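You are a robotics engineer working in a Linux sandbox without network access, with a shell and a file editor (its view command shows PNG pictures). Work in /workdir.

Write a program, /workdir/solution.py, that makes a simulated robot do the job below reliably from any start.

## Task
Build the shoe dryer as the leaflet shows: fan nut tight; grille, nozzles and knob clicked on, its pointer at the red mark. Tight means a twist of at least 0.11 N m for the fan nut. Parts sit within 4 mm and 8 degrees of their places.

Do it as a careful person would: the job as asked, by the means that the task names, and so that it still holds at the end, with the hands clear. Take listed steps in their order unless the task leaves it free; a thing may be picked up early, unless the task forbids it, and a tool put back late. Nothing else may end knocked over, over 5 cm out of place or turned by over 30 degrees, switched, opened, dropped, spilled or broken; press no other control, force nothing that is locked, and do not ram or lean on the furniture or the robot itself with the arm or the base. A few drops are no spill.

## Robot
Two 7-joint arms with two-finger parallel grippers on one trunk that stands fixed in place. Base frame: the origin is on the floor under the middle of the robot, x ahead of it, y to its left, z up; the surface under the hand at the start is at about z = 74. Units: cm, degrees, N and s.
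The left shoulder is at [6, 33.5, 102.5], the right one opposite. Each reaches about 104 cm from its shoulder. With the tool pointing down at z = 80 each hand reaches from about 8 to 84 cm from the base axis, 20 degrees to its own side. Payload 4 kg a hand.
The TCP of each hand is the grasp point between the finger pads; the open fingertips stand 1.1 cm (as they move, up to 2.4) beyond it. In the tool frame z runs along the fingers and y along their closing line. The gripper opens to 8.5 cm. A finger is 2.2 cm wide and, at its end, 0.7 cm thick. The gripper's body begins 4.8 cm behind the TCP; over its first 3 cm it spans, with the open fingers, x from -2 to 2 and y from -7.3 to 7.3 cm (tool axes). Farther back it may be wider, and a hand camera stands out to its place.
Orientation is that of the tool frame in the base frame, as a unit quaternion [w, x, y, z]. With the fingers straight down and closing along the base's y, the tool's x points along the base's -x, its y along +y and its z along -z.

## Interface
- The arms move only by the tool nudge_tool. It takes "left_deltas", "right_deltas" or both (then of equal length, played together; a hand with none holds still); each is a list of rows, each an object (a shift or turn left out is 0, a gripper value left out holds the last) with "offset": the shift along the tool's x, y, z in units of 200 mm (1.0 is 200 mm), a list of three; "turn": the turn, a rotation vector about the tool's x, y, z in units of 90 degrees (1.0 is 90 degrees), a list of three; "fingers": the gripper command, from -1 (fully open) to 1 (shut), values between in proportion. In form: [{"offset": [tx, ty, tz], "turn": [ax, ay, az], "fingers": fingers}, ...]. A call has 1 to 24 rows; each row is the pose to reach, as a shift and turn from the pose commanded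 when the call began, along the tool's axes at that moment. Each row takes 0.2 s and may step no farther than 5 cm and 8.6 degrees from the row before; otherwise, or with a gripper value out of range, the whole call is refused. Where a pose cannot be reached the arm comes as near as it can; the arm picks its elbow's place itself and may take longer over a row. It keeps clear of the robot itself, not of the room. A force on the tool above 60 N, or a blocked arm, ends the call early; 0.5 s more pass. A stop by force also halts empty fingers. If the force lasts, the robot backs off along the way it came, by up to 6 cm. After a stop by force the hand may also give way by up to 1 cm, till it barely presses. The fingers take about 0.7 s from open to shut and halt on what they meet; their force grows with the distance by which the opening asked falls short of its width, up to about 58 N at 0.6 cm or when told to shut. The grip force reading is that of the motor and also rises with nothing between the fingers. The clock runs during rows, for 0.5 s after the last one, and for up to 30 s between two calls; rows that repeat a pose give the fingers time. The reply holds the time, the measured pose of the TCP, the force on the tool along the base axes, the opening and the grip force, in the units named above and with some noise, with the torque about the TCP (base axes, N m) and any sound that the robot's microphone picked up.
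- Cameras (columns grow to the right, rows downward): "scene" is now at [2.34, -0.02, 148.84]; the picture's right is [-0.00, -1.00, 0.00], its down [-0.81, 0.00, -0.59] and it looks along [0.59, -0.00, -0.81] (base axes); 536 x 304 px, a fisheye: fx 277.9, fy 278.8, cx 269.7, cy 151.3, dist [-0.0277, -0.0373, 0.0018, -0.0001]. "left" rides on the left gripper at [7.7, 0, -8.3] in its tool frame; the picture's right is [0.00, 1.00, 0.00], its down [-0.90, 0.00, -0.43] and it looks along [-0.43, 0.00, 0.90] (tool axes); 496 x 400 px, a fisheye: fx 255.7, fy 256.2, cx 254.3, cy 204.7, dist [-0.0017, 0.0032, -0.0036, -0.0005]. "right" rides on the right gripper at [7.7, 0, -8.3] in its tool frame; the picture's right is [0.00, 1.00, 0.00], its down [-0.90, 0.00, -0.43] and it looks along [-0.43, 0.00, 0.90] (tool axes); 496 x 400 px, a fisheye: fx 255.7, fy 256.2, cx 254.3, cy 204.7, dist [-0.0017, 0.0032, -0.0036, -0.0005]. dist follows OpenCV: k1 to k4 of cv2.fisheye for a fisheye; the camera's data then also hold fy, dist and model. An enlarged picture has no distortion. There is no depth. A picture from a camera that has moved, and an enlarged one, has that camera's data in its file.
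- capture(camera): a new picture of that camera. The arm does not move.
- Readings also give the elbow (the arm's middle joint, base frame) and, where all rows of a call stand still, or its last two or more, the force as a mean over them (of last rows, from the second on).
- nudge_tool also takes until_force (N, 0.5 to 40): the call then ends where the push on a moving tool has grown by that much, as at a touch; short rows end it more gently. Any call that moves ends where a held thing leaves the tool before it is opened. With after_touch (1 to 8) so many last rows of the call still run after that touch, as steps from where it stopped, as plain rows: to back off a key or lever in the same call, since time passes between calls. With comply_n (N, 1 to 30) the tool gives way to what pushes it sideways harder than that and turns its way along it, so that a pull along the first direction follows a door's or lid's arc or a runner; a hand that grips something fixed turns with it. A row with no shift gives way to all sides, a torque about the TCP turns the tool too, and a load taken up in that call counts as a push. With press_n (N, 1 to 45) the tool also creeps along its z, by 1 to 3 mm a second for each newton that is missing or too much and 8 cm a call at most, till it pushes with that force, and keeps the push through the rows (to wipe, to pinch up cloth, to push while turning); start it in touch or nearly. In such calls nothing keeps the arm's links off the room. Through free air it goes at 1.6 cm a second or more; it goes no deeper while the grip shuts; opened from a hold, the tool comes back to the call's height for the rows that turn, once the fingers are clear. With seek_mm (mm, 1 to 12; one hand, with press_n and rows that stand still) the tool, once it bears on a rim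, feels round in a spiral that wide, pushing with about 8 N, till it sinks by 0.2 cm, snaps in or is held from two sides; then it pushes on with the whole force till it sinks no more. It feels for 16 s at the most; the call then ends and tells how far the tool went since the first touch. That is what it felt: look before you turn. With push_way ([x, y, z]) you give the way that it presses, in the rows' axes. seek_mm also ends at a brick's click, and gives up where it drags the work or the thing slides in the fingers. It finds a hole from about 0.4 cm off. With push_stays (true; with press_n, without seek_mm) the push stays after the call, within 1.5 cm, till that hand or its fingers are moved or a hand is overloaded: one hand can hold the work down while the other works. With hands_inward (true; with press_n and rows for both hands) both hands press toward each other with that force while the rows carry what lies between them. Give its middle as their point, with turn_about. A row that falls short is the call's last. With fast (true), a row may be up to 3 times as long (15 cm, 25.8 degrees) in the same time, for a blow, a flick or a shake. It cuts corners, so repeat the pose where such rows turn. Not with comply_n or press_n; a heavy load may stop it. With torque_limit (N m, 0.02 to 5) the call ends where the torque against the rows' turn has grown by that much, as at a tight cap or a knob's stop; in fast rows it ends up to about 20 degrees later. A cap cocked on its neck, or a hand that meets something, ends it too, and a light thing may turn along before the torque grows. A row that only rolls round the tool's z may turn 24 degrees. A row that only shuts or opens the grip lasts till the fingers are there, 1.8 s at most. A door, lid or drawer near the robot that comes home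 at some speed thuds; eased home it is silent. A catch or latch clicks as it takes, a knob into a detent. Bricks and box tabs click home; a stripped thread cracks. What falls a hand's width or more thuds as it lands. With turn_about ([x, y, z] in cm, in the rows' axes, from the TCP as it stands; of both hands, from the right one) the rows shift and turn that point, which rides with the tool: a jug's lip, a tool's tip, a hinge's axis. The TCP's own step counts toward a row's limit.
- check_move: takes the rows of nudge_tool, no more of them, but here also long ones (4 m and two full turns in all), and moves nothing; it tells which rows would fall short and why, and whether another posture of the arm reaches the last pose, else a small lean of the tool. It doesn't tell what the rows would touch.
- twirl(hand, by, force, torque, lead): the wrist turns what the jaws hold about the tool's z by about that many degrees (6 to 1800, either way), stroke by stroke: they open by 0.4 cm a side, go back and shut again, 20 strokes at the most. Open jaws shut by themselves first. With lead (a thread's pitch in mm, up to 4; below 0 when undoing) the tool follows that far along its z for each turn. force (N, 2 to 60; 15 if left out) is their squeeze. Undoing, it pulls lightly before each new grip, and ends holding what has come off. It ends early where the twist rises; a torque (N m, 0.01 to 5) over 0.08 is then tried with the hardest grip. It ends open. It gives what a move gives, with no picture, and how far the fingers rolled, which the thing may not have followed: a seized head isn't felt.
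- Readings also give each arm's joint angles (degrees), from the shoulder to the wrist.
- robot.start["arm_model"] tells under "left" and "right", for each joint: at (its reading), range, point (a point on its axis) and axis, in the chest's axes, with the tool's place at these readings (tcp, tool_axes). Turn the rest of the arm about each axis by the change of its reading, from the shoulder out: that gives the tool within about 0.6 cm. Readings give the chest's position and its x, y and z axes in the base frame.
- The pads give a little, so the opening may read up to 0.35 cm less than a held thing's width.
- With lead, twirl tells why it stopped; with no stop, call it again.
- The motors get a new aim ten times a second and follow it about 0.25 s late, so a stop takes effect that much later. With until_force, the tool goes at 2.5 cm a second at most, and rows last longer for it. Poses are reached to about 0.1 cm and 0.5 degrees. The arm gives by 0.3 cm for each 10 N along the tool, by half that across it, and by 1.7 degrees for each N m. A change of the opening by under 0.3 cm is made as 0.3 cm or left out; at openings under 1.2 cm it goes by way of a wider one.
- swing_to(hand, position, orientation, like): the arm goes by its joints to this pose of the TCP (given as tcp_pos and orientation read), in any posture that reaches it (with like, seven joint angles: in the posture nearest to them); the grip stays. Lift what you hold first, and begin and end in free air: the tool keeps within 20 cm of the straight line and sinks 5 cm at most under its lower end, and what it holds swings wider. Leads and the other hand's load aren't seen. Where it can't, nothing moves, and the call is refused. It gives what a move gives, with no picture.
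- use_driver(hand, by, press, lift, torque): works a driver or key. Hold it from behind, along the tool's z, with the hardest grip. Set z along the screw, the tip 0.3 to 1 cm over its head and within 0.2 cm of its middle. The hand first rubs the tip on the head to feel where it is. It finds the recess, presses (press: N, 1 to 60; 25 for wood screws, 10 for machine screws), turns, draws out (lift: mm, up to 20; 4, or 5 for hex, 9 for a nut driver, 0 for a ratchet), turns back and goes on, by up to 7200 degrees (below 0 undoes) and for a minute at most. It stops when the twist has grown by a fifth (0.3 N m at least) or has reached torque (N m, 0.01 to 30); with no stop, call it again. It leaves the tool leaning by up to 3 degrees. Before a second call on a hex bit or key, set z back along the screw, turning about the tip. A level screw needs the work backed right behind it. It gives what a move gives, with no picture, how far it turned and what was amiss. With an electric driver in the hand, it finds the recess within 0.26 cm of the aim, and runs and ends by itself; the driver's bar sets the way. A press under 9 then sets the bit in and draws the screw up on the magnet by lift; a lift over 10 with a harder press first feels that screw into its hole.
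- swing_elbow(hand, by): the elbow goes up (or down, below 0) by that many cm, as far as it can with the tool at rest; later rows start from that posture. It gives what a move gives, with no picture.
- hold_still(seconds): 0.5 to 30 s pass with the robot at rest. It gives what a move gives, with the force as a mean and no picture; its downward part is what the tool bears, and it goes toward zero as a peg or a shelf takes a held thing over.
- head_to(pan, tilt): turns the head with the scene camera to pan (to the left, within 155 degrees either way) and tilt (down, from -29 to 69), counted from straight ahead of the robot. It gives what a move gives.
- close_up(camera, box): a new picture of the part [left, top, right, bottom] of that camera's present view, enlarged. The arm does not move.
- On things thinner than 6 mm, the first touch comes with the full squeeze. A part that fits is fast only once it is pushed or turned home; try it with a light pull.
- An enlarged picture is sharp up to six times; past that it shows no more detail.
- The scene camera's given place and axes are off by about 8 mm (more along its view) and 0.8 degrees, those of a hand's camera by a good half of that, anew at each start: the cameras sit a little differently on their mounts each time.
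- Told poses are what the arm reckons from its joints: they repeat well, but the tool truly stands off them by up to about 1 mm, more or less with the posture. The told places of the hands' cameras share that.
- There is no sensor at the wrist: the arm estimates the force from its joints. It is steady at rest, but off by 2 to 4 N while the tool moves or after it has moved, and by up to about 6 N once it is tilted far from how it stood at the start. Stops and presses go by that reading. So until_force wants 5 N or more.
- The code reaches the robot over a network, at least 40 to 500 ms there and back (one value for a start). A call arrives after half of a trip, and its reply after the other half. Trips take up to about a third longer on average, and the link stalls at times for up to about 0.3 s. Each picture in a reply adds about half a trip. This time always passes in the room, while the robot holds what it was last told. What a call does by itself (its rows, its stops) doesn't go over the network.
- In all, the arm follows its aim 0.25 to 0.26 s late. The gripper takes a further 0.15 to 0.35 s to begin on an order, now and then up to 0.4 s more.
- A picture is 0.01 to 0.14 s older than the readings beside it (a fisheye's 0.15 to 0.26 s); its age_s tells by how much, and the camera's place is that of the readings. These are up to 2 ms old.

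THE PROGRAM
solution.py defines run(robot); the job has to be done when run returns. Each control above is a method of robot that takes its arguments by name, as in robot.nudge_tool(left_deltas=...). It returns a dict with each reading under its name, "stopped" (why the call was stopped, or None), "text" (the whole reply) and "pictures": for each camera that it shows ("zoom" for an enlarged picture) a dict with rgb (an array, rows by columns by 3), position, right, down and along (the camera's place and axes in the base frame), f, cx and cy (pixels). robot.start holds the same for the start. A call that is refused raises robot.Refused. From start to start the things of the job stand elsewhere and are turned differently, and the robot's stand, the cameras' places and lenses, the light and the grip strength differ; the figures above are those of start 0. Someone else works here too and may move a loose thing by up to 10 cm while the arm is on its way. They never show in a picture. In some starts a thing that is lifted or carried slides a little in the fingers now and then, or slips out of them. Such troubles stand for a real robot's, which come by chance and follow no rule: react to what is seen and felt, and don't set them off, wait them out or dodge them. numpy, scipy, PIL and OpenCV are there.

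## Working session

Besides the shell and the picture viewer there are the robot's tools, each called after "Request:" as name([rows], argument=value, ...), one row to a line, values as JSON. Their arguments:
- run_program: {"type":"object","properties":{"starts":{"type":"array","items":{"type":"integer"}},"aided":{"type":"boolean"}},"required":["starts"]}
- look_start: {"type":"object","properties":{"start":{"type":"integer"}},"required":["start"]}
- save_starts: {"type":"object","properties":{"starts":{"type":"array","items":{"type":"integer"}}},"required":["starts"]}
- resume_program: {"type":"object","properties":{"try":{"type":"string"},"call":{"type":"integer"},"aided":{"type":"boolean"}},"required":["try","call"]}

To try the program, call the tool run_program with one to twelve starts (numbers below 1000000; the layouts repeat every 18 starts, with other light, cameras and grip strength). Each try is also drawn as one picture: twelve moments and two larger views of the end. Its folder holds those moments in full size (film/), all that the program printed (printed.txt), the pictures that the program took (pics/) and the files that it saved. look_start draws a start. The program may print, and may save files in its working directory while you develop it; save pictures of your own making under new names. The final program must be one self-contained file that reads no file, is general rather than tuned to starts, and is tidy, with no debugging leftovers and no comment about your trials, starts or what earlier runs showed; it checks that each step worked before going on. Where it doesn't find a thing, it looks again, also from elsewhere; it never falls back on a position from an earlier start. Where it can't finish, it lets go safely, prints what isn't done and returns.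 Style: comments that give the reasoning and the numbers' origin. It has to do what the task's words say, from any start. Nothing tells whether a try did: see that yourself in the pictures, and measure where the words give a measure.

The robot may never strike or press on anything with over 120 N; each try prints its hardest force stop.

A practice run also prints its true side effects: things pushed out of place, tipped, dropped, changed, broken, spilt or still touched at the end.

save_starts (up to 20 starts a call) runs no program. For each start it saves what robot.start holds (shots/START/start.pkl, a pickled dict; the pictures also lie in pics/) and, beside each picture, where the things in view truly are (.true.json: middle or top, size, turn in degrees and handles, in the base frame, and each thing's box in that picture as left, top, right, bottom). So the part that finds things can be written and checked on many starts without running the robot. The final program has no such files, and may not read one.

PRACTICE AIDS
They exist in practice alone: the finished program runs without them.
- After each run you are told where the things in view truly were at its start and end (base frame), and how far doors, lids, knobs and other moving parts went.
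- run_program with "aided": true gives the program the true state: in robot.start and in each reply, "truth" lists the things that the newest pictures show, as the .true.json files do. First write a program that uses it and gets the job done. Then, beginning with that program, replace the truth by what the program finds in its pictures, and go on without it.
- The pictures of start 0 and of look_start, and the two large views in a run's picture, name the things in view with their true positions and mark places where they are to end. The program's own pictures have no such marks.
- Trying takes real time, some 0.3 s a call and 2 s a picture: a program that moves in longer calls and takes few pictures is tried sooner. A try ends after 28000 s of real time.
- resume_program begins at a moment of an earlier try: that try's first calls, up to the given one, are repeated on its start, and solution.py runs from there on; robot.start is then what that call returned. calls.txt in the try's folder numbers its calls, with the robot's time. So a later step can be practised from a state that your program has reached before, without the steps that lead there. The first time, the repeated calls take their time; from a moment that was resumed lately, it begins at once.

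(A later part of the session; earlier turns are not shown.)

```bash
cd /workdir; ls; wc -l dev/src/*.py dev/hooks.py dev/drops.py; cat dev/mk.sh; cat dev/sum.sh; cat dev/lg.sh
```

```text
dev
pics
runs
shots
solution.py
start0
tools_truth.py
   18 dev/src/00_head.py
  234 dev/src/10_geometry.py
  184 dev/src/20_things.py
  288 dev/src/30_vision.py
  206 dev/src/40_arm.py
  342 dev/src/50_bench.py
  403 dev/src/60_job.py
   74 dev/hooks.py
   50 dev/drops.py
 1799 total
#!/bin/bash
# mk.sh [extra dev files...]: builds solution.py
cd /workdir; cat dev/src/*.py "$@" > solution.py; python3 -m pyflakes solution.py 2>/dev/null | head; python3 -c "import ast;ast.parse(open('solution.py').read())"; wc -l solution.py
#!/bin/bash
# sum.sh run [from to]: the story of a run
awk -v a=${2:-0} -v b=${3:-99999} '{n=substr($1,2)+0} n>=a&&n<=b' /workdir/runs/$1/log.txt | grep -E "DROP|RESULT|TROUBLE|examined|plan |fit pick|survey:" | grep -v injected | sed "s/TROUBLE Trouble/T:/; s/\['advance.*//; s/ shown.*err/ err/; s/dryer \[.*odd/odd/; s/merit //; s/, /,/g" | awk '/examined/{split($0,x,"score "); if (x[2]+0<0.45) {f++; next}} /plan /{p=$0;sub(/^[^ ]* [^ ]* */,"",p);next} /fit pick/{print $1,p,"|",$(NF-5),$(NF-4),$(NF-3),$(NF-2),$(NF-1),$NF;next} {if(f){printf "(%d false) ",f;f=0} print}' | cut -c1-${4:-170}
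#!/bin/bash
# lg.sh run from to : compact log between call numbers
awk -v a=$2 -v b=$3 '{n=substr($1,2)+0} n>=a&&n<=b' /workdir/runs/$1/log.txt | sed 's/stopped in row [0-9]* ([a-z]* hand): //; s/the force on the tool changed by as much as was asked.*/touch/; s/nudge_tool //; s/ \[-\?0.0, -\?0.0, -\?0.0\]//; s/the commanded pose.*//' | cut -c1-${4:-190}
```

```bash
cd /workdir; cat dev/src/00_head.py dev/src/10_geometry.py dev/src/20_things.py
```

```text
"""Builds the shoe dryer in the leaflet's order.

Lengths are in cm, angles in degrees, forces in N, places in the robot's base frame.

Every thing is known by its shape.  One model of that shape serves to find it in pictures
(its edges), to tell what it hides, and to keep the hands clear of it (its distance field).
"""
from collections import Counter, defaultdict
from contextlib import suppress
from dataclasses import dataclass, replace
from functools import cache, cached_property
from itertools import product

import cv2
import numpy as np
from scipy.ndimage import distance_transform_edt, maximum_filter1d, uniform_filter
from scipy.optimize import least_squares
from scipy.spatial.transform import Rotation, Slerp


# ---------------------------------------------------------------------------- geometry

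UP = np.array([0.0, 0.0, 1.0])
DOWN_AXES = np.diag([-1.0, 1.0, -1.0])  # the tool pointing down, closing along y


def length(v):
    return np.linalg.norm(v, axis=-1)


def unit(v):
    return v / (length(v)[..., None] + 1e-12)


def dot(a, b):
    return np.sum(a * b, axis=-1)


def wrap(angle):
    return (angle + 180) % 360 - 180


def heading(v):
    return np.degrees(np.arctan2(v[..., 1], v[..., 0]))


def turn(vector):
    """Rotation matrix, or a stack of them, from rotation vectors in degrees."""
    return Rotation.from_rotvec(vector, degrees=True).as_matrix()


def turn_vector(R):
    return Rotation.from_matrix(R).as_rotvec(degrees=True)


def turn_between(a, b):
    """The least rotation that takes direction a to direction b."""
    axis = np.cross(a, b)
    return turn(unit(axis) * np.degrees(np.arctan2(length(axis), dot(a, b))))


def spin(angle):
    """Rotation about z."""
    return turn(np.multiply.outer(angle, UP))


def lean(angle):
    """Rotation about y."""
    return turn(np.multiply.outer(angle, [0.0, 1.0, 0.0]))


class Pose:
    """A place p with axes R (columns); both may be stacks of the same length."""

    def __init__(self, p=(0, 0, 0), R=np.eye(3)):
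        p, R = np.asarray(p, float), np.asarray(R, float)
        stack = np.broadcast_shapes(p.shape[:-1], R.shape[:-2])
        self.p, self.R = np.broadcast_to(p, stack + (3,)), np.broadcast_to(R, stack + (3, 3))

    def __matmul__(self, other):
        return Pose(self.p + (self.R @ other.p[..., None])[..., 0], self.R @ other.R)

    def __getitem__(self, index):
        return Pose(self.p[index], self.R[index])

    def __len__(self):
        return len(self.p)

    @staticmethod
    def join(stacks):
        return Pose(np.concatenate([s.p for s in stacks]), np.concatenate([s.R for s in stacks]))

    @property
    def axis(self):
        return self.R[..., 2]

    @property
    def tilt(self):
        return np.degrees(np.arccos(np.clip(self.axis[..., 2], -1, 1)))

    def inverse(self):
        back = np.swapaxes(self.R, -1, -2)
        return Pose(-(back @ self.p[..., None])[..., 0], back)

    def outward(self, points):
        """Own coordinates (n by 3) to outer ones."""
        return points @ np.swapaxes(self.R, -1, -2) + self.p[..., None, :]

    def inward(self, points):
        return (points - self.p) @ self.R

    def raised(self, by):
        return Pose(self.p + np.multiply.outer(by, UP), self.R)

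    def backed(self, by):
        return self @ Pose(-np.multiply.outer(by, UP))

    def at_height(self, z):
        return self.raised(z - self.p[..., 2])


class Round:
    """A solid of revolution about z, from its outline (r, z) taken anticlockwise."""

    CELL, BORDER = 0.025, 3.0

    def __init__(self, outline, at=(0, 0), painted=(), faint=()):
        self.corners = np.array(outline, float)
        self.at = np.array([*at, 0.0])
        self.painted = painted  # circles (r, z) where only the colour changes
        self.faint = faint  # the like, but they show only from close by
        rim = spin(np.arange(0, 360, 15))[:, 0]
        rings = np.concatenate([np.linspace(a, b, int(length(b - a) / 2) + 1, endpoint=False)
                                for a, b in zip(self.corners, np.roll(self.corners, -1, 0))])
        self.hull = self.at + np.concatenate([r * rim + z * UP for r, z in rings])
        self.low = np.array([0, self.corners[:, 1].min() - self.BORDER])
        columns, rows = ((self.corners.max(0) + self.BORDER - self.low) / self.CELL).astype(int)
        inside = np.zeros((rows, columns), np.uint8)
        cv2.fillPoly(inside, [np.rint((self.corners - self.low) / self.CELL).astype(np.int32)], 1)
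        self.field = self.CELL * (cv2.distanceTransform(1 - inside, cv2.DIST_L2, 5)
                                  - cv2.distanceTransform(inside, cv2.DIST_L2, 5))

    def distance(self, points):
        q = points - self.at
        column = np.hypot(q[..., 0], q[..., 1]) / self.CELL
        row = (q[..., 2] - self.low[1]) / self.CELL
        i = np.clip(row + 0.5, 0, self.field.shape[0] - 1).astype(int)
        j = np.minimum(column + 0.5, self.field.shape[1] - 1).astype(int)
        beyond = np.hypot(row - i, column - j)
        return np.hypot(self.field[i, j], self.CELL * beyond * (beyond > 1)) * np.sign(self.field[i, j])

    def edges(self, eye, spacing):
        """Points on sharp rims and on the contour seen from eye, with their tangents."""
        eye = eye - self.at
        reach, side = np.hypot(*eye[:2]) + 1e-6, np.arctan2(eye[1], eye[0])
        run = np.roll(self.corners, -1, 0) - self.corners
        normals = unit(run[:, ::-1] * [1, -1])
        points, tangents = [np.empty((0, 3))], [np.empty((0, 3))]

        def ring(r, z, keep):
            count = max(12, int(2 * np.pi * r / spacing))
            a = np.arange(count) * 2 * np.pi / count
            a = side + a[keep(np.cos(a))]
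            points.append(np.c_[r * np.cos(a), r * np.sin(a), np.full(len(a), z)])
            tangents.append(np.c_[-np.sin(a), np.cos(a), np.zeros(len(a))])

        for r, z in (*self.painted, *(self.faint if spacing < 0.14 else ())):
            ring(r, z, np.isfinite)
        for k, (r, z) in enumerate(self.corners):
            before, after = normals[k - 1], normals[k]
            if r > 0 and before[0] * after[1] > before[1] * after[0]:  # hollow corners hardly show
                def seen(cos):
                    faces = [n[0] * (reach * cos - r) + n[1] * (eye[2] - z) > 0 for n in (before, after)]
                    sharp = before @ after < 0.8
                    return faces[0] | faces[1] if sharp else faces[0] ^ faces[1]
                ring(r, z, seen)
            if abs(after[0]) > 0.05 and r + run[k, 0] / 2 > 0:
                # A wall's contour lies where its normal is square to the line of sight.
                cos = (r - after[1] * (eye[2] - z) / after[0]) / reach
                if abs(cos) < 1 and after[0] > 0:
                    shown = length(run[k]) * reach / length(eye)
                    count = int(shown / spacing + 0.7)
                    along = self.corners[k] + run[k] * ((np.arange(count) + 0.5) / max(count, 1))[:, None]
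                    for a in side + np.arccos(cos) * np.array([-1, 1]):
                        frame = np.array([[np.cos(a), np.sin(a), 0], UP])
                        points.append(along @ frame)
                        tangents.append(np.tile(unit(run[k]) @ frame, (count, 1)))
        return np.concatenate(points) + self.at, np.concatenate(tangents)


class Block:
    """A box with rounded edges, or with rounded upright edges only."""

    def __init__(self, middle, size, rounding=0.0, corner=0.0):
        self.middle, self.half = np.array(middle, float), np.array(size) / 2
        self.rounding, self.corner = rounding, corner
        self.hull = self.middle + self.half * (np.array(list(np.ndindex(3, 3, 3))) - 1)

    def distance(self, points):
        q = np.abs(points - self.middle) - self.half + self.rounding
        flat = q[..., :2] + self.corner
        q = np.stack([length(np.maximum(flat, 0)) + np.minimum(flat.max(-1), 0) - self.corner, q[..., 2]], -1)
        return length(np.maximum(q, 0)) + np.minimum(q.max(-1), 0) - self.rounding

    def edges(self, eye, spacing):
        points, tangents = [], []
        for k in range(2 if self.corner else 3):
            along, first, second = np.roll(np.eye(3), -k, 0)
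            half = self.half[k] - self.rounding - self.corner
            count = max(2, int(2 * half / spacing))
            line = np.outer(np.linspace(-half, half, count), along)
            for out in (first + second, first - second, second - first, -first - second):
                core = self.middle + out * (self.half - self.rounding)
                normal = unit(np.cross(along, eye - core))
                normal = normal * np.sign(normal @ out)
                on_contour = np.all(normal * out > -1e-6)
                if on_contour or not self.rounding:
                    points.append(core + line + normal * self.rounding)
                    tangents.append(np.tile(along, (count, 1)))
        return np.concatenate(points), np.concatenate(tangents)


class Shape:
    """Solids less holes, with lines painted on them."""

    def __init__(self, solids, holes=(), lines=()):
        self.solids, self.holes, self.lines = solids, holes, np.array(lines, float)
        self.hull = np.concatenate([s.hull for s in solids])
        self.middle = (self.hull.min(0) + self.hull.max(0)) / 2
        self.size, self.top = 2 * length(self.hull - self.middle).max(), self.hull[:, 2].max()
        self.turned_over = Pose(self.middle, lean(180)) @ Pose(-self.middle)

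    def distance(self, points):
        d = np.min([s.distance(points) for s in self.solids], axis=0)
        for hole in self.holes:
            d = np.maximum(d, -hole.distance(points))
        return d

    def hides(self, points, eye):
        """Which points lie behind the shape's own material."""
        steps = np.cumsum(np.linspace(0.08, 0.4, 48))
        rays = points[:, None] + unit(eye - points)[:, None] * steps[:, None]
        return self.distance(rays).min(1) < -0.05

    def edges(self, eye, spacing):
        found = [s.edges(eye, spacing) for s in self.solids]
        for a, b in self.lines:
            count = max(2, int(length(b - a) / spacing))
            found.append((a + np.outer((np.arange(count) + 0.5) / count, b - a), np.tile(unit(b - a), (count, 1))))
        points, tangents = (np.concatenate(x) for x in zip(*found))
        seen = ~self.hides(points, eye) & (points[:, 2] > -0.01)  # what is sunk into the plate shows no edge
        return points[seen], tangents[seen]


# ---------------------------------------------------------------------------- the kit
# All sizes were measured in calibrated close-ups.  A part's origin is the middle of its foot.

def oblong(x, y, z, half_x, half_y):
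    corners = [(x + a * half_x, y + b * half_y, z) for a, b in ((1, 1), (-1, 1), (-1, -1), (1, -1))]
    return list(zip(corners, corners[1:] + corners[:1]))


@dataclass(frozen=True)
class Grip:
    """A way to hold a part; the yaws are those of the tool about the part's axis."""
    height: float  # of the pads on the part
    beyond: float  # how far the fingertips go past that
    width: float
    yaws: tuple = tuple(range(0, 360, 15))
    tilts: tuple = (0, 10, 19, 28)  # a tilted tool reaches farther
    roll: float = 0  # about the tool's own axis
    aside: float = 0  # how far the pads' middle is off the part's

    def slanted(self, *tilts):
        return replace(self, tilts=tilts + tuple(-tilt for tilt in tilts))

    @property
    def opening(self):
        return min(self.width + 1.4, 8.5)

    def tools(self, tilt):
        """Poses of the tool in the part's frame, tilted about the closing line."""
        R = spin(np.array(self.yaws)) @ lean(tilt) @ spin(self.roll) @ DOWN_AXES
        # Tilted, one corner of each pad dips; under 30 degrees the grip moves up to make room for it.
        height = self.height + 0.01 * abs(tilt) * (abs(tilt) < 30)
        beyond = self.beyond + max(0.5 - abs(abs(tilt) - 90) / 90, 0)  # square to the part, no corner reaches past its middle
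        return Pose(height * UP + R @ (self.aside, 0, beyond - tip_reach(self.width)), R)


@dataclass(frozen=True, eq=False)
class Mark:
    """Paint that tells apart those turns of a part that leave its outline the same."""
    turns: Pose
    bright: np.ndarray
    dark: np.ndarray


@dataclass(frozen=True, eq=False)
class Kind:
    name: str
    shape: Shape
    tint: tuple  # log(red / green) and log(blue / green), less those of the white plate
    grips: tuple  # from above
    waists: tuple = ()  # from the side, to right a part that has fallen over
    mark: Mark = None
    straddle: float = 0  # the opening at which the fingertips press on its top


def pipe_kind(name, h):
    outline = [(0, 0), (1.6, 0), (1.6, h - 1.9), (2, h - 1.9), (2, h - 1.5), (1.6, h - 1.5), (1.6, h), (0, h)]
    return Kind(name, Shape([Round(outline, painted=[(1.33, 0), (1.33, h)])]), (0, 0), (Grip(h - 0.6, 0.6, 3.2),),
                tuple(Grip(z, 0.7, 3.2) for z in (h - 4.5, h / 2 + 1)), straddle=1.8)


def nozzle_kind(name, tint):
    outline = [(0, 0), (2.07, 0), (2.07, 1.7), (2.3, 2.3), (2.55, 3), (2.56, 4), (2.3, 4.9), (1.8, 5.55), (1.05, 6.04), (0, 6.2)]
    return Kind(name, Shape([Round(outline, painted=[(1.65, 0)])]), tint, (Grip(3.5, 1.3, 5.1),), (Grip(3.5, 0.9, 5.1),))


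def patch(xs, ys, zs):
    return np.array(list(product(xs, ys, zs)), float)


FAN = Kind("fan wheel", Shape([Round([(0.46, 0), (3.78, 0), (3.78, 2.17), (3.38, 2.17), (3.38, 0.3), (1.1, 0.3),
                                      (1.1, 2.8), (0.46, 2.8)])]),
           (-0.77, 0.05), (Grip(2.25, 0.5, 2.2),), (Grip(1.4, 0.3, 7.55),), straddle=1.3)
# The nut takes the thread only from its countersunk face.
NUT = Kind("fan nut", Shape([Round([(0, 0), (1.12, 0), (1.12, 1.3), (0, 1.3)], painted=[(0.55, 0), (0.46, 1.3)])]),
           (0.15, -0.7), (Grip(0.85, 0.45, 2.3, tilts=(0,)),), (Grip(0.9, 0.1, 2.3),))
FILTER = Kind("filter", Shape([Round([(0, 0), (4.3, 0), (4.3, 0.67), (0.75, 0.67), (0.75, 2.05), (0, 2.05)],
                                     painted=[(3.98, 0.67)])]),
              (0.11, -0.66), (Grip(1.55, 0.5, 1.6),))
GRILLE = Kind("grille", Shape([Round([(5.02, 0), (5.42, 0), (5.42, 2), (1.1, 2), (1.1, 3.62), (0, 3.62), (0, 1.7), (5.02, 1.7)],
                                     painted=[(r, 2) for r in (5.03, 4.54, 4.23, 3.7, 3.4, 2.85, 2.53)])]),
              (0, 0), (Grip(2.95, 0.6, 2.2),))
# The knob's white pointer lies along its x.
KNOB = Kind("knob", Shape([Round([(0, 0), (1.5, 0), (1.5, 1.83), (1.35, 2.03), (0, 2.03)], painted=[(0.33, 0)])],
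                          lines=oblong(0.7, 0, 2.04, 0.7, 0.2)),
            (0, 0), (Grip(1.45, 0.5, 3.0),), (Grip(1.3, 0.2, 3.0),),
            Mark(Pose(R=spin(np.arange(0, 360, 3))), patch((0.3, 0.6, 0.9, 1.2), (-0.08, 0.08), [2.04]),
                 patch((0.3, 0.6, 0.9, 1.1), (-0.45, 0.45), [2.04])))
# The cartridge is square; its lettering runs along the top of both broad faces.
CARTRIDGE = Kind("cartridge", Shape([Block((0, 0, 2.5), (2.2, 5, 5), rounding=0.3)]),
                 (0.24, 0.54), (Grip(4.2, 0.8, 5, (0, 180)), Grip(4.2, 0.8, 2.2, (90, 270))),
                 (Grip(2.8, 0.3, 5, (0, 180)), Grip(2.8, 0.3, 2.2, (90, 270))),
                 Mark(Pose(2.5 * UP, turn(np.outer((0, 90, 180, 270), (1, 0, 0)))) @ Pose(-2.5 * UP),
                      *(patch((-1.11, 1.11), np.linspace(-1, 1, 9), zs) for zs in ((3.8, 4.1), (0.9, 1.2)))))
STRAINER = Kind("strainer", Shape([Round([(0, 0), (1.58, 0), (1.58, 1.5), (1.35, 1.5), (1.35, 0.2), (0, 0.2)],
                                         painted=[(1.35, 0)], faint=[(1.35, 0.2)])]),
                (0, 0), (Grip(1.2, 0.35, 3.2),), (Grip(1.0, 0.1, 3.2),), straddle=2.2)
PIPES = LONG_PIPE, SHORT_PIPE = pipe_kind("long pipe", 14), pipe_kind("short pipe", 9)
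BLUE_NOZZLE, ORANGE_NOZZLE = nozzle_kind("blue nozzle", (-0.43, 0.56)), nozzle_kind("orange nozzle", (0.57, -0.7))

# The dryer's origin is the middle of the fan well, level with the plate's edge; x runs from dial to slot.
SOCKETS = [(8.5, -10.8), (8.5, 10.8), (-8.5, -10.8), (-8.5, 10.8)]
SOCKET_WALL = [(1.66, -1), (2.24, -1), (2.24, 1.45), (1.85, 1.45), (1.66, 1.32)]
SOCKET = Shape([Round(SOCKET_WALL)])
DRYER = Shape(
    [Block((0, 0, -2.8), (24.95, 28.95, 5.6), corner=3),
     Round([(4.08, -1), (5.6, -1), (5.6, 0.9), (4.94, 1.25), (4.94, 2.24), (4.6, 2.24), (4.38, 2.08), (4.38, 0.55), (4.08, 0.55)])]
    + [Round(SOCKET_WALL, at=s) for s in SOCKETS],
    holes=[Round([(0, -3.9), (4.08, -3.9), (4.08, 6), (0, 6)]), Block((9.7, 0, 0), (2.6, 5.3, 4.9))]
    + [Round([(0, -2.65), (1.66, -2.65), (1.66, 3), (0, 3)], at=s) for s in SOCKETS],
    lines=oblong(9.7, 0, 0, 1.3, 2.6))
LEAFLET = Shape([Block((0, 0, 15), (0.1, 42.2, 30.1))])
BUMP = Shape([Block((0, 0, 0), (1, 1, 1), rounding=0.5)])  # whatever a fingertip has met
BOARD, TABLE = -5.5, -6.4  # heights from the plate
LOW, HIGH = BOARD + 5, BOARD + 14  # heights to travel over: that of most parts, and that of the long pipes
BOARD_TINT = (-0.21, -0.12)


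@dataclass(frozen=True, eq=False)
class Step:
    """One part and its place; heights are those of the part's foot, from the plate."""
    kind: Kind
    at: tuple
    seat: float
    rim: float  # where the part first meets what takes it
    push: float = 14  # through the grip, in which parts slide from 35 N on
    clicks: bool = False

    @property
    def pose(self):
        return Pose((*self.at, self.seat))

    @property
    def depth(self):
        return self.rim - self.seat

    @property
    def fall(self):
        """The fingers can't follow a strainer into its socket: it is let go under the rim."""
        return self.depth - 0.55 if self.kind is STRAINER else 0


# The leaflet's order.  The red mark lies along x from the knob.  A pipe stands on its strainer;
# the long ones, with the blue nozzles, go on the slot's side.
STEPS = [Step(FAN, (0, 0), -3.6, 0.2), Step(NUT, (0, 0), -0.75, 0.2, push=0), Step(FILTER, (0, 0), 0.65, 2.35),
         Step(GRILLE, (0, 0), 1.38, 2.35, push=28, clicks=True), Step(KNOB, (-9.8, 0), 0.1, 1.15, push=28, clicks=True),
         Step(CARTRIDGE, (9.7, 0), -2.55, 0.1, push=28),
         *(Step(STRAINER, s, -2.55, 1.6, push=0) for s in SOCKETS),
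         *(Step(LONG_PIPE if s[0] > 0 else SHORT_PIPE, s, -1, 1.6) for s in SOCKETS),
         *(Step(BLUE_NOZZLE, s, 11.5, 13, push=28, clicks=True) for s in SOCKETS[:2]),
         *(Step(ORANGE_NOZZLE, s, 6.5, 8, push=28, clicks=True) for s in SOCKETS[2:])]


@dataclass(eq=False)
class Thing:
    """A shape where it stands in the room."""
    shape: Shape
    pose: Pose
    kind: Kind = None

    @property
    def middle(self):
        return self.pose.outward(self.shape.middle[None])[0]

    @property
    def hull(self):
        return self.pose.outward(self.shape.hull)

    def distance(self, points):
        """Exact nearby, too small farther off."""
        d = length(points - self.middle) - self.shape.size / 2
        d[d < 8] = self.shape.distance(self.pose.inward(points[d < 8]))
        return d

    def overlaps(self, other):
        points = np.concatenate([self.hull, (self.hull + self.middle) / 2])
        concentric = length(self.middle - other.middle) < min(self.shape.size, other.shape.size, 6) / 3  # as thin walls may be
        return concentric or other.distance(points).min() < -0.45

    def may_hide(self, points, eye):
        rays, spans = unit(eye - points), self.middle - points
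        misses = length(spans - rays * np.maximum(dot(spans, rays), 0)[:, None])
        return np.any(misses < self.shape.size / 2)
```

```bash
cd /workdir; cat dev/src/30_vision.py dev/src/40_arm.py
```

```text
# ---------------------------------------------------------------------------- vision

def camera_pose(picture):
    axes = np.c_[picture["right"], picture["down"], picture["along"]]
    return Pose(picture["position"], Rotation.from_matrix(axes).as_matrix())


def sample(image, pixels):
    pixels = pixels.astype(np.float32)
    return cv2.remap(image, pixels[..., 0], pixels[..., 1], cv2.INTER_LINEAR)


class View:
    """An enlarged (undistorted) picture, the camera's place and the hand's balls in front of it."""

    def __init__(self, picture, mount, white, balls):
        self.told, self.balls = camera_pose(picture), balls
        self.pose = self.told @ mount
        self.f, self.centre = picture["f"], np.array([picture["cx"], picture["cy"]])
        self.size = np.array(picture["rgb"].shape[1::-1])
        # Logarithms make contrast independent of the light; the 14 keeps the grain of dark areas down.
        red, green, blue = np.log(picture["rgb"].astype(np.float32) + 14).transpose(2, 0, 1)
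        self.tint = cv2.GaussianBlur(np.dstack([red - green, blue - green]), (0, 0), 1.2) - np.float32(white)
        self.light = cv2.GaussianBlur((red + green + blue) / 3, (0, 0), 0.8)
        planes = np.dstack([self.light, 1.2 * self.tint])
        self.slopes = [cv2.Sobel(planes, cv2.CV_32F, *d, scale=1 / 8) for d in ((1, 0), (0, 1))]
        self.blur = self.wide = None  # the edge map last asked for

    def project(self, points, pose=None):
        q = (pose or self.pose).inward(points)
        return self.centre + self.f * q[..., :2] / np.maximum(q[..., 2:], 0.1)

    def normals(self, points, tangents):
        along = unit(self.project(points + 0.01 * tangents) - self.project(points))
        return along[..., ::-1] * [1, -1]

    def pixel_size(self, point):
        return max(self.pose.inward(point)[2], 1) / self.f

    def contains(self, pixels):
        return np.all((pixels > 2) & (pixels < self.size - 3), -1)

    def shows(self, points):
        """Which points are in the picture and not behind the hand."""
        rays, balls = points - self.pose.p, self.balls[:, :3] - self.pose.p
        nearest = unit(rays) @ balls.T
        along = np.clip(nearest, 0, length(rays)[:, None])
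        gaps = dot(balls, balls) - 2 * along * nearest + along ** 2
        return self.contains(self.project(points)) & np.all(gaps > self.balls[:, 3] ** 2, -1)

    @cached_property
    def thin_edges(self):
        """One-pixel edges as cosine and sine of twice their direction, and where the view is free."""
        gx, gy = self.slopes
        doubled = (dot(gx, gx) - dot(gy, gy)) + 2j * dot(gx, gy)
        strength, angle = np.sqrt(np.abs(doubled)), np.angle(doubled)
        pixels = np.dstack(np.meshgrid(*map(np.arange, self.size)))
        across = np.dstack([np.cos(angle / 2), np.sin(angle / 2)])
        crest = (strength > sample(strength, pixels + across)) & (strength >= sample(strength, pixels - across))
        coarse = (pixels[4::8, 4::8] - self.centre) / self.f
        far = self.pose.outward(30 * np.dstack([coarse, np.ones(coarse.shape[:2])]).reshape(-1, 3))
        free = cv2.resize(np.float32(self.shows(far)).reshape(coarse.shape[:2]), tuple(self.size))
        edge = crest * clearness(strength) * free
        return np.dstack([edge * np.cos(angle), edge * np.sin(angle), free]).astype(np.float32)

    def edge_map(self, blur):
        """The thin edges, widened so that a clear one still reads 1."""
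        blur = max(1.0, round(blur * 2) / 2)
        if blur != self.blur:
            self.blur, self.wide = blur, cv2.GaussianBlur(self.thin_edges, (0, 0), blur)
            self.wide[..., :2] /= np.maximum(length(self.wide[..., :2]), 0.4 / blur)[..., None]
        return self.wide

    def crests(self, pixels, normals, reach):
        """For each offset along each normal: where the nearest edge lies, and how clear it is."""
        offsets = np.arange(-reach, reach + 1)
        lines = pixels[:, None] + normals[:, None] * offsets[:, None]
        gx, gy = (sample(s, lines) for s in self.slopes)
        nx, ny = normals.T[..., None, None]
        across, along = length(gx * nx + gy * ny), length(gx * ny - gy * nx)
        before, after = np.roll(across, 1, 1), np.roll(across, -1, 1)
        clear = clearness(across - along) * (across > before) * (across >= after) * (np.abs(offsets) < reach)
        exact = offsets + 0.5 * (after - before) / np.maximum(2 * across - before - after, 1e-6) * (clear > 0)
        index = np.arange(len(offsets))
        below = np.maximum.accumulate(np.where(clear > 0.2, index, -999), 1)
        above = np.minimum.accumulate(np.where(clear > 0.2, index, 999)[:, ::-1], 1)[:, ::-1]
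        nearest = np.clip(np.where(index - below <= above - index, below, above), 0, 2 * reach)
        return np.take_along_axis(exact, nearest, 1), np.take_along_axis(clear, nearest, 1)


def clearness(slope):
    """0 for grain (under 1 % a pixel), toward 1 for an edge."""
    slope = np.maximum(slope, 0) ** 2
    return slope / (slope + 0.02 ** 2)


def visible_edges(shape, pose, view, others):
    spacing = max(4 * view.pixel_size(pose.p + pose.R @ shape.middle), shape.size / 120)
    points, tangents = shape.edges(pose.inward(view.pose.p), spacing)
    world = pose.outward(points)
    seen = view.shows(world)
    for other in others:
        if other.may_hide(world, view.pose.p):
            seen &= ~other.shape.hides(other.pose.inward(world), other.pose.inward(view.pose.p))
    return points[seen], view.normals(world[seen], tangents[seen] @ pose.R.T), len(points)


@dataclass
class Fit:
    pose: Pose
    score: float = 0.0  # the share of the visible edges that was found
    shown: float = 0.0  # the share of the edges that was in view
    count: int = 0  # of edge points in view
    matches: tuple = ()  # for each view: model points, normals, where along those the edges lay

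    @property
    def support(self):
        """Edges found beyond chance, which gives about 0.3: this ranks rival readings of one thing."""
        return (self.score - 0.3) * self.count


def shifts(x, y=None, z=0.0, tilt=0.0, yaw=0.0):
    """Ways in which a guessed pose may be off: rows of a shift and a turn."""
    sizes = np.array([x, x if y is None else y, z, tilt, tilt, yaw])
    return np.diag(sizes)[sizes > 0]


def fit(shape, pose, views, freedom, others=(), pivot=None):
    """Moves the shape, within its freedom, until its edges lie on those of the pictures."""
    pivot = shape.middle if pivot is None else pivot
    start, about = pose, pose.outward(pivot[None])[0]

    def moved(x):
        motion = x @ freedom
        R = turn(motion[3:])
        return Pose(about + motion[:3] + R @ (start.p - about), R @ start.R)

    x, random = np.zeros(len(freedom)), np.random.default_rng(0)
    for spread, tries in ((1.0, 600), (0.25, 60), (0.0, 1)):
        pose, seen, total = moved(x), [], 0
        for view in views:
            points, normals, count = visible_edges(shape, pose, view, others)
            total += count
            if len(points):
                pixels = view.project(pose.outward(points))
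                slopes = np.array([dot(view.project(moved(x + step).outward(points)) - pixels, normals) / 0.02
                                   for step in 0.02 * np.eye(len(x))]).T
                seen.append((view, points, normals, pixels, slopes))
        if sum(len(s[1]) for s in seen) < 12:
            return Fit(pose)
        slopes = np.concatenate([s[4] for s in seen])
        reach = int(np.clip(1.2 * spread * length(slopes).max(), 0, 60)) + 5
        places, clear = (np.concatenate(t) for t in zip(*(s[0].crests(s[3], s[2], reach) for s in seen)))
        # The models hold to about 0.3 mm, the edges to about a pixel.
        blur = np.concatenate([np.full(len(s[1]), np.hypot(0.9, 0.03 / s[0].pixel_size(about))) for s in seen])
        rows = np.arange(len(slopes))

        def compare(steps, width):
            offsets = steps @ slopes.T
            k = np.clip(np.rint(offsets) + reach, 0, 2 * reach).astype(int)
            misses = places[rows, k] - offsets
            return misses, clear[rows, k] * np.exp(-0.5 * (misses / (width * blur)) ** 2)

        def merit(steps, width):
            return compare(steps, width)[1].mean(1) - 0.01 * dot(x + steps, x + steps)

        steps = spread * random.uniform(-1, 1, (tries, len(x))) * np.linspace(0, 1, tries)[:, None] ** 0.5
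        steps = steps[np.argsort(-merit(steps, 2))[:16]]
        for width in (3, 2, 2, 1.5, 1, 1, 1)[0 if spread else 3:]:
            misses, weights = compare(steps, width)
            weighted = (weights / blur ** 2)[:, None] * slopes.T / 8  # neighbouring points err alike
            steps = steps + np.linalg.solve(weighted @ slopes + np.eye(len(x)),
                                            weighted @ misses[..., None] - (x + steps)[..., None])[..., 0]
        step = steps[np.argmax(merit(steps, 1))]
        x = x + step
    misses, weights = (a[0] for a in compare(step[None], 1))
    cuts = np.cumsum([len(s[1]) for s in seen])[:-1]
    matches = [(view, points[good], normals[good], (dot(pixels, normals) + offsets)[good])
               for (view, points, normals, pixels, _), offsets, good
               in zip(seen, np.split(slopes @ step + misses, cuts), np.split(weights > 0.2, cuts))]
    return Fit(moved(x), weights.mean(), len(slopes) / total, len(slopes), matches)


def read_mark(kind, pose, views):
    """Turns a part's pose so that its mark lies where the pictures have it; also gives the contrast."""
    poses = pose @ kind.mark.turns
    contrast, weight = np.zeros(len(poses)), 1e-6
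    for view in views:
        seen = ~kind.shape.hides(kind.mark.bright, pose.inward(view.pose.p))
        if seen.any() and view.shows(pose.outward(kind.mark.bright[seen])).mean() > 0.7:
            bright, dark = (sample(view.light, view.project(poses.outward(points[seen]))).mean(1)
                            for points in (kind.mark.bright, kind.mark.dark))
            contrast += (bright - dark) / view.pixel_size(pose.p)
            weight += 1 / view.pixel_size(pose.p)
    return poses[np.argmax(contrast)], contrast.max() / weight


def calibrate(views, dryer):
    """Finds how the hand camera sits on its mount, and the dryer's place, from views of the dryer."""

    def unpack(x):
        return Pose(x[:3], turn(x[3:6])), Pose(dryer.p + x[6:9], spin(x[9]) @ dryer.R)

    def misses(x):
        mount, place = unpack(x)
        pixels = [dot(view.project(place.outward(points), view.told @ mount), normals) - found
                  for f in fits for view, points, normals, found in f.matches]
        return np.concatenate(pixels + [5 * x[:6]])

    places = np.concatenate([grid(dryer.p + z * UP, 3, 0.6) for z in (-2, -1, 0, 1, 2)])
    dryer = search(DRYER, views, places, spin(np.arange(-6, 7, 2)) @ dryer.R, 0.6)[0].pose
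    x = np.zeros(10)
    # Each view is fitted by itself; from the joint solution the fits are then repeated more tightly.
    for freedom in (shifts(0.8, z=0.5, yaw=1.5), shifts(0.3, z=0.3, tilt=0.5, yaw=0.5), shifts(0.1, z=0.1, tilt=0.2, yaw=0.2)):
        fits = [fit(DRYER, unpack(x)[1], [view], freedom) for view in views]
        fits = [f for f in fits if f.shown > 0.2]
        fits = [f for f in fits if f.score > 0.7 * max(g.score for g in fits)]
        solved = least_squares(misses, x, loss="cauchy")
        x = solved.x
        for view in views:
            view.pose = view.told @ unpack(x)[0]
    return *unpack(x), np.median(np.abs(solved.fun))


def grid(middle, half, step):
    x, y = (np.arange(-h, h + step / 2, step) for h in np.broadcast_to(half, 2))
    return middle + np.dstack(np.broadcast_arrays(x[:, None], y, 0)).reshape(-1, 3)


@cache
def template(shape, direction):
    """Some of the edges that the shape shows toward a direction (whole numbers, own axes)."""
    points, tangents = shape.edges(shape.middle + 40 * unit(np.array(direction, float)), shape.size / 30)
    chosen = np.linspace(0, len(points) - 1, int(40 + 2.5 * shape.size)).astype(int)
    return points[chosen], tangents[chosen]


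def likeness(view, tint, pixels):
    """How well the picture has a part's tint at these pixels, 0 to 1."""
    if tint is None:
        return np.ones(pixels.shape[:-1])
    seen, tint = sample(view.tint, pixels), np.array(tint)
    if not tint.any():
        return np.exp(-0.5 * (length(seen) / 0.16) ** 2)
    # Shade and gloss change the depth of a tint, hardly its direction.
    depth = seen @ tint / (tint @ tint)
    return np.clip((depth - 0.25) / 0.25, 0, 1) * np.exp(-(1 - unit(seen) @ unit(tint)) / 0.03)


def search(shape, views, places, turns, step, tint=None, count=1, resting=False):
    """Tries the shape at every place in every turn; returns the best, a little apart."""
    best, best_turn = np.zeros(len(places)), np.zeros(len(places), int)
    lifts = [-(shape.hull @ R[2]).min() * UP * resting - (R @ shape.middle) * [1, 1, 0] for R in turns]
    for k, (R, lift) in enumerate(zip(turns, lifts)):
        total, cover = np.zeros(len(places)), np.full(len(places), 0.5)
        for view in views:
            middles = places + lift + R @ shape.middle
            spots = view.pose.inward(middles).astype(np.float32)
            inside = np.flatnonzero(view.contains(view.project(middles)))
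            if not len(inside):
                continue
            edges = view.edge_map(0.55 * step * view.f / np.median(spots[inside, 2]))
            directions = np.rint(3.5 * unit(view.pose.p - middles[inside]) @ R).astype(int)
            groups = directions @ [1, 16, 256]
            for group in np.unique(groups):
                members = inside[groups == group][:32000]
                points, tangents = template(shape, tuple(directions[np.argmax(groups == group)]))
                arms = (points - shape.middle) @ R.T
                nx, ny = view.normals(middles[members].mean(0) + arms, tangents @ R.T).T

                def pixels(offsets):
                    q = spots[members, None] + (offsets @ view.pose.R).astype(np.float32)
                    return np.float32(view.centre) + np.float32(view.f) * q[..., :2] / q[..., 2:]

                found = sample(edges, pixels(arms))
                colour = likeness(view, tint, pixels(0.75 * arms[::4])).mean(1)
                total[members] += colour * (found[..., 0] @ (nx * nx - ny * ny) + found[..., 1] @ (2 * nx * ny)) / len(nx)
                cover[members] += found[..., 2].mean(1)
        best_turn[total / cover > best] = k
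        best = np.maximum(best, total / cover)
    found = []
    for _ in range(count):
        k = np.argmax(best)
        found.append(Fit(Pose(places[k] + lifts[best_turn[k]], turns[best_turn[k]]), best[k]))
        best[length((places - places[k])[:, :2]) < 1.5] = -1
    return found


# ---------------------------------------------------------------------------- arm

class Trouble(Exception):
    """A step did not work; the work goes on from a fresh look."""


def heard_click(reply):
    return "snap" in reply["text"] or "click" in reply["text"]


def tip_reach(opening):
    """How far the fingertips stand beyond the TCP: they swing on 5.7 cm links, 1.1 to 2.4 cm."""
    return np.sqrt(5.7 ** 2 - (opening / 2 - 0.5) ** 2) - 3.27


def hand_balls(opening):
    """Balls (x, y, z, radius in the tool frame) that fill the hand; the camera's come last."""
    tip, pad = tip_reach(opening), opening / 2
    finger = [(x, pad + r, tip - back, r) for back, r in ((0.4, 0.42), (1.2, 0.45), (2.2, 0.6), (3.2, 0.65))
              for x in (r - 1.1, 1.1 - r)]
    finger += [(0, pad + 1.2, tip - 4.4, 1.3), (0, pad + 2.1, tip - 5.2, 1.1),
               (0, pad / 2 + 3.3, -5.2, 1.5), (0, 5.4, -7.5, 1.9), (0, pad / 2 + 1, -5.8, 2)]
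    body = [(0, 0, -8.6, 3.8), (0, 0, -12, 3.9)] + [(0, 0, z, 4.8) for z in (-17, -22, -27, -32)]
    cameras = [(5.3, y, -16.5, 3) for y in (-2.3, 2.3)] + [(5, 0, -11, 2), (8.3, 0, -9.8, 2.9)]
    return np.array(finger + [(x, -y, z, r) for x, y, z, r in finger] + body + cameras)


class Arm:
    """One arm: its readings, a model of what it can reach, its moves and its camera."""

    # Link lengths from the arm model: upper arm, forearm, wrist centre to TCP.
    UPPER, FORE, HAND = 42.1, 31.4, 30.95

    def __init__(self, robot, side, readings):
        self.robot, self.side, self.readings = robot, side, readings
        self.sign = 1 if side == "left" else -1
        self.shoulder = np.array([6, 33.5 * self.sign, 102.5])
        self.park = Pose((41, 52 * self.sign, 105), spin(200 * self.sign) @ DOWN_AXES)  # out of the other's way
        self.load = None  # the held part, in the tool frame
        self.lens = readings["pictures"][side]
        self.camera = self.pose.inverse() @ camera_pose(self.lens)  # in the tool frame, as told
        self.mount, self.white = Pose(), (0, 0)  # the camera's error of place and of colour

    def call(self, control, **arguments):
        try:
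            reply = getattr(self.robot, control)(**arguments)
        except self.robot.Refused as refusal:
            raise Trouble(f"{control} was refused: {refusal}") from refusal
        self.readings.update(reply)
        return reply

    def read(self, name):
        return self.readings[f"{self.side}_{name}"]

    @property
    def pose(self):
        w, x, y, z = self.read("orientation")
        return Pose(self.read("tcp_pos"), Rotation.from_quat([x, y, z, w]).as_matrix())

    @property
    def width(self):
        return self.read("grip_width")

    @property
    def twisted(self):
        """Near the shoulder the upper arm may wind itself up, away from the posture of the reach model."""
        return abs(self.read("joint angles")[2]) > 60

    @property
    def held(self):
        """The held part where it is in the room."""
        return replace(self.load, pose=self.pose @ self.load.pose)

    def posture(self, pose):
        """Shoulder-to-wrist distance and the seven joint angles, with the elbow at its highest."""
        span = pose.p - self.HAND * pose.axis - self.shoulder
        reach, out = length(span), unit(span)
        level = unit(np.cross(UP, out))
        along = np.clip((self.UPPER ** 2 - self.FORE ** 2 + reach ** 2) / (2 * reach), 0, self.UPPER)
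        elbow = out * along[..., None] + np.cross(out, level) * np.sqrt(self.UPPER ** 2 - along ** 2)[..., None]
        fore = unit(span - elbow)
        hinge = np.cross(fore, pose.axis)
        hinge = unit(hinge + level * 2 * np.maximum(0.45 - length(hinge), 0)[..., None])  # a straight wrist need not twist

        def angle(a, b, about):
            return np.degrees(np.arctan2(dot(np.cross(a, b), about), dot(a, b)))

        joints = [-self.sign * heading(span), angle(UP, elbow, level), 0 * reach, angle(elbow, fore, level),
                  self.sign * angle(level, hinge, fore), angle(fore, pose.axis, hinge),
                  wrap(180 + self.sign * angle(hinge, pose.R[..., 1], pose.axis))]
        return reach, np.stack(joints, -1)

    def slack(self, pose):
        """Room left to the arm's limits, roughly in cm; below 0 the pose is not to be used."""
        reach, joints = self.posture(pose)
        twist, bend, roll = np.abs(np.moveaxis(joints[..., 4:], -1, 0))
        wrist = pose.p - self.HAND * pose.axis
        trunk = np.hypot(wrist[..., 0], np.maximum(self.sign * wrist[..., 1], 0))  # with the other shoulder
        # Stretched, the arm spans 73.5; folded, 24.3.  Joint 6 ends at 117, joint 7 at 175.
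        return np.min([71.5 - reach, reach - 27, trunk - 22, (112 - bend) / 3, 1 + bend / 8,
                       (140 - twist) / 3, (160 - roll) / 3], axis=0)

    def way(self, start, goal):
        """Close-set poses from start to goal, turning the way round that keeps joint 7 in range.

        Seen from above the wrist goes straight, so the way stays in reach if its ends are.
        """
        yaws = heading(start.R[:, 1]), heading(goal.R[:, 1])
        first, last = spin(-yaws[0]) @ start.R, spin(-yaws[1]) @ goal.R
        t = np.linspace(0, 1, 41)

        def poses(sweep):
            R = spin(yaws[0] + t * sweep) @ turn(np.outer(t, turn_vector(last @ first.T))) @ first
            swing = R[..., 2] - start.axis - np.outer(t, goal.axis - start.axis)
            return Pose(start.p + np.outer(t, goal.p - start.p) + self.HAND * swing * [1, 1, 0], R)

        def last_roll(sweep):
            return abs(np.unwrap(self.posture(poses(sweep))[1][:, 6], period=360)[-1])

        sweep = wrap(yaws[1] - yaws[0])
        return poses(min((sweep, sweep - 360, sweep + 360), key=last_roll))

    def nudge(self, rows, **options):
        reply = self.call("nudge_tool", **{f"{self.side}_deltas": rows}, **options)
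        if self.load and "left the tool" in reply["text"]:
            self.load = None
            raise Trouble("a part slipped out of the fingers")
        return reply

    def follow(self, way, step, rest=2, **options):
        """Plays a way that begins at the tool in even rows; rest rows let the arm catch up."""
        turns = Rotation.from_matrix(way.R.copy())
        angles = np.degrees((turns[1:] * turns[:-1].inv()).magnitude())
        # A row may turn by 8.6 degrees.
        marks = np.r_[0, np.cumsum(np.maximum(length(np.diff(way.p, axis=0)) / step, angles / 8) + 1e-6)]
        times = np.r_[np.linspace(0, marks[-1], int(marks[-1]) + 2), [marks[-1]] * rest]
        way = Pose(np.transpose([np.interp(times, marks, p) for p in way.p.T]), Slerp(marks, turns)(times).as_matrix())
        for k in range(0, len(way) - 1, 21):  # 21 rows stay under a half turn
            rows = way[k].inverse() @ way[k + 1:k + 22]
            reply = self.nudge([{"offset": list(p / 20), "turn": list(v / 90)}
                                for p, v in zip(rows.p, turn_vector(rows.R))], **options)
            if reply["stopped"]:
                break
        return reply

    def move(self, goal, step=2.0, **options):
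        return self.follow(Pose.join([self.pose[None], goal[None]]), step, **options)

    def feel(self, goal, force=9):
        """Creeps toward the goal until it touches something; the force reading is off by up to 4 N."""
        return self.move(goal, step=0.4, rest=1, until_force=force)

    def lean_on(self, force, floor):
        """Pushes down, 3 mm (about 4 N) at a time, until a click, the force or the floor; then eases off."""
        up, commanded = self.pose.R[2] / 20, self.pose.p[2]
        while True:
            reply = self.nudge([{"offset": list(-0.3 * up)}] * 2)
            commanded -= 0.3
            if reply["stopped"]:
                return heard_click(reply)
            # Stretched out, the arm gives up to 0.9 cm for each 10 N, so 4.5 cm are enough for any push.
            if heard_click(reply) or self.read("contact_force")[2] > force or self.pose.p[2] < floor or commanded < floor - 4.5:
                self.nudge([{"offset": list((self.pose.p[2] - commanded + 0.1) * up)}] * 2)
                return heard_click(reply)

    def screw(self, by, torque, calls=1):
        """Runs the held nut down its 1.25 mm thread, and tells whether the twist rose to the torque."""
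        tight = any("rose" in self.call("twirl", hand=self.side, by=by, force=30, torque=torque, lead=1.25)["text"]
                    for _ in range(calls))
        roll = self.read("joint angles")[6]
        if abs(roll) > 120:  # the strokes can leave the wrist at the end of its range; the fingers are open
            self.follow(self.pose @ Pose(R=spin(np.linspace(0, -self.sign * roll, 5))), 1)
        return tight

    def swing(self, goal):
        """Goes by the joints into the posture that the reach model assumes."""
        x, y, z, w = Rotation.from_matrix(goal.R).as_quat()
        return self.call("swing_to", hand=self.side, position=list(goal.p), orientation=[w, x, y, z],
                         like=list(self.posture(goal)[1]))

    def grip(self, opening):
        return self.call("nudge_tool", **{f"{self.side}_deltas": [{"fingers": 1 - opening / 4.25}] * 2})

    def vantage(self, target, distance, roll=0, tip=0, toward=0):
        """A tool pose whose camera sees the target past the fingers; far out, the tool leans to reach."""
        R = (spin(heading(target - self.shoulder)) @ lean(-np.arange(0, 45, 3)) @ spin(toward) @ lean(-tip)
             @ spin(self.sign * (180 - roll) - toward) @ DOWN_AXES)
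        poses = Pose(target - R @ (self.camera.p + distance * np.array([-0.14, 0, 0.99])), R)
        return poses[np.argmin(np.maximum(self.posture(poses)[0], 70))]

    def view(self, points=None):
        """An enlarged picture round these points, or of all that the fingers leave free."""
        middle, half = np.array([254, 160]), 155
        if points is not None:
            q = (self.pose @ self.camera).inward(points)
            # The lens is within 1 % of an ideal fisheye.
            pixels = self.lens["f"] * unit(q[:, :2]) * np.arctan2(length(q[:, :2]), q[:, 2])[:, None]
            half = np.clip(np.ptp(pixels, axis=0).max() / 2 + 15, 45, half)
            middle = (pixels.min(0) + pixels.max(0)) / 2 + [self.lens["cx"], self.lens["cy"]]
        middle = np.clip(middle, half, np.array(self.lens["rgb"].shape[1::-1]) - half)
        box = [int(edge) for edge in (*(middle - half), *(middle + half))]
        picture = self.call("close_up", camera=self.side, box=box)["pictures"]["zoom"]
        balls = hand_balls(self.width)[:-4]
        return View(picture, self.mount, self.white, np.c_[self.pose.outward(balls[:, :3]), balls[:, 3]])
```

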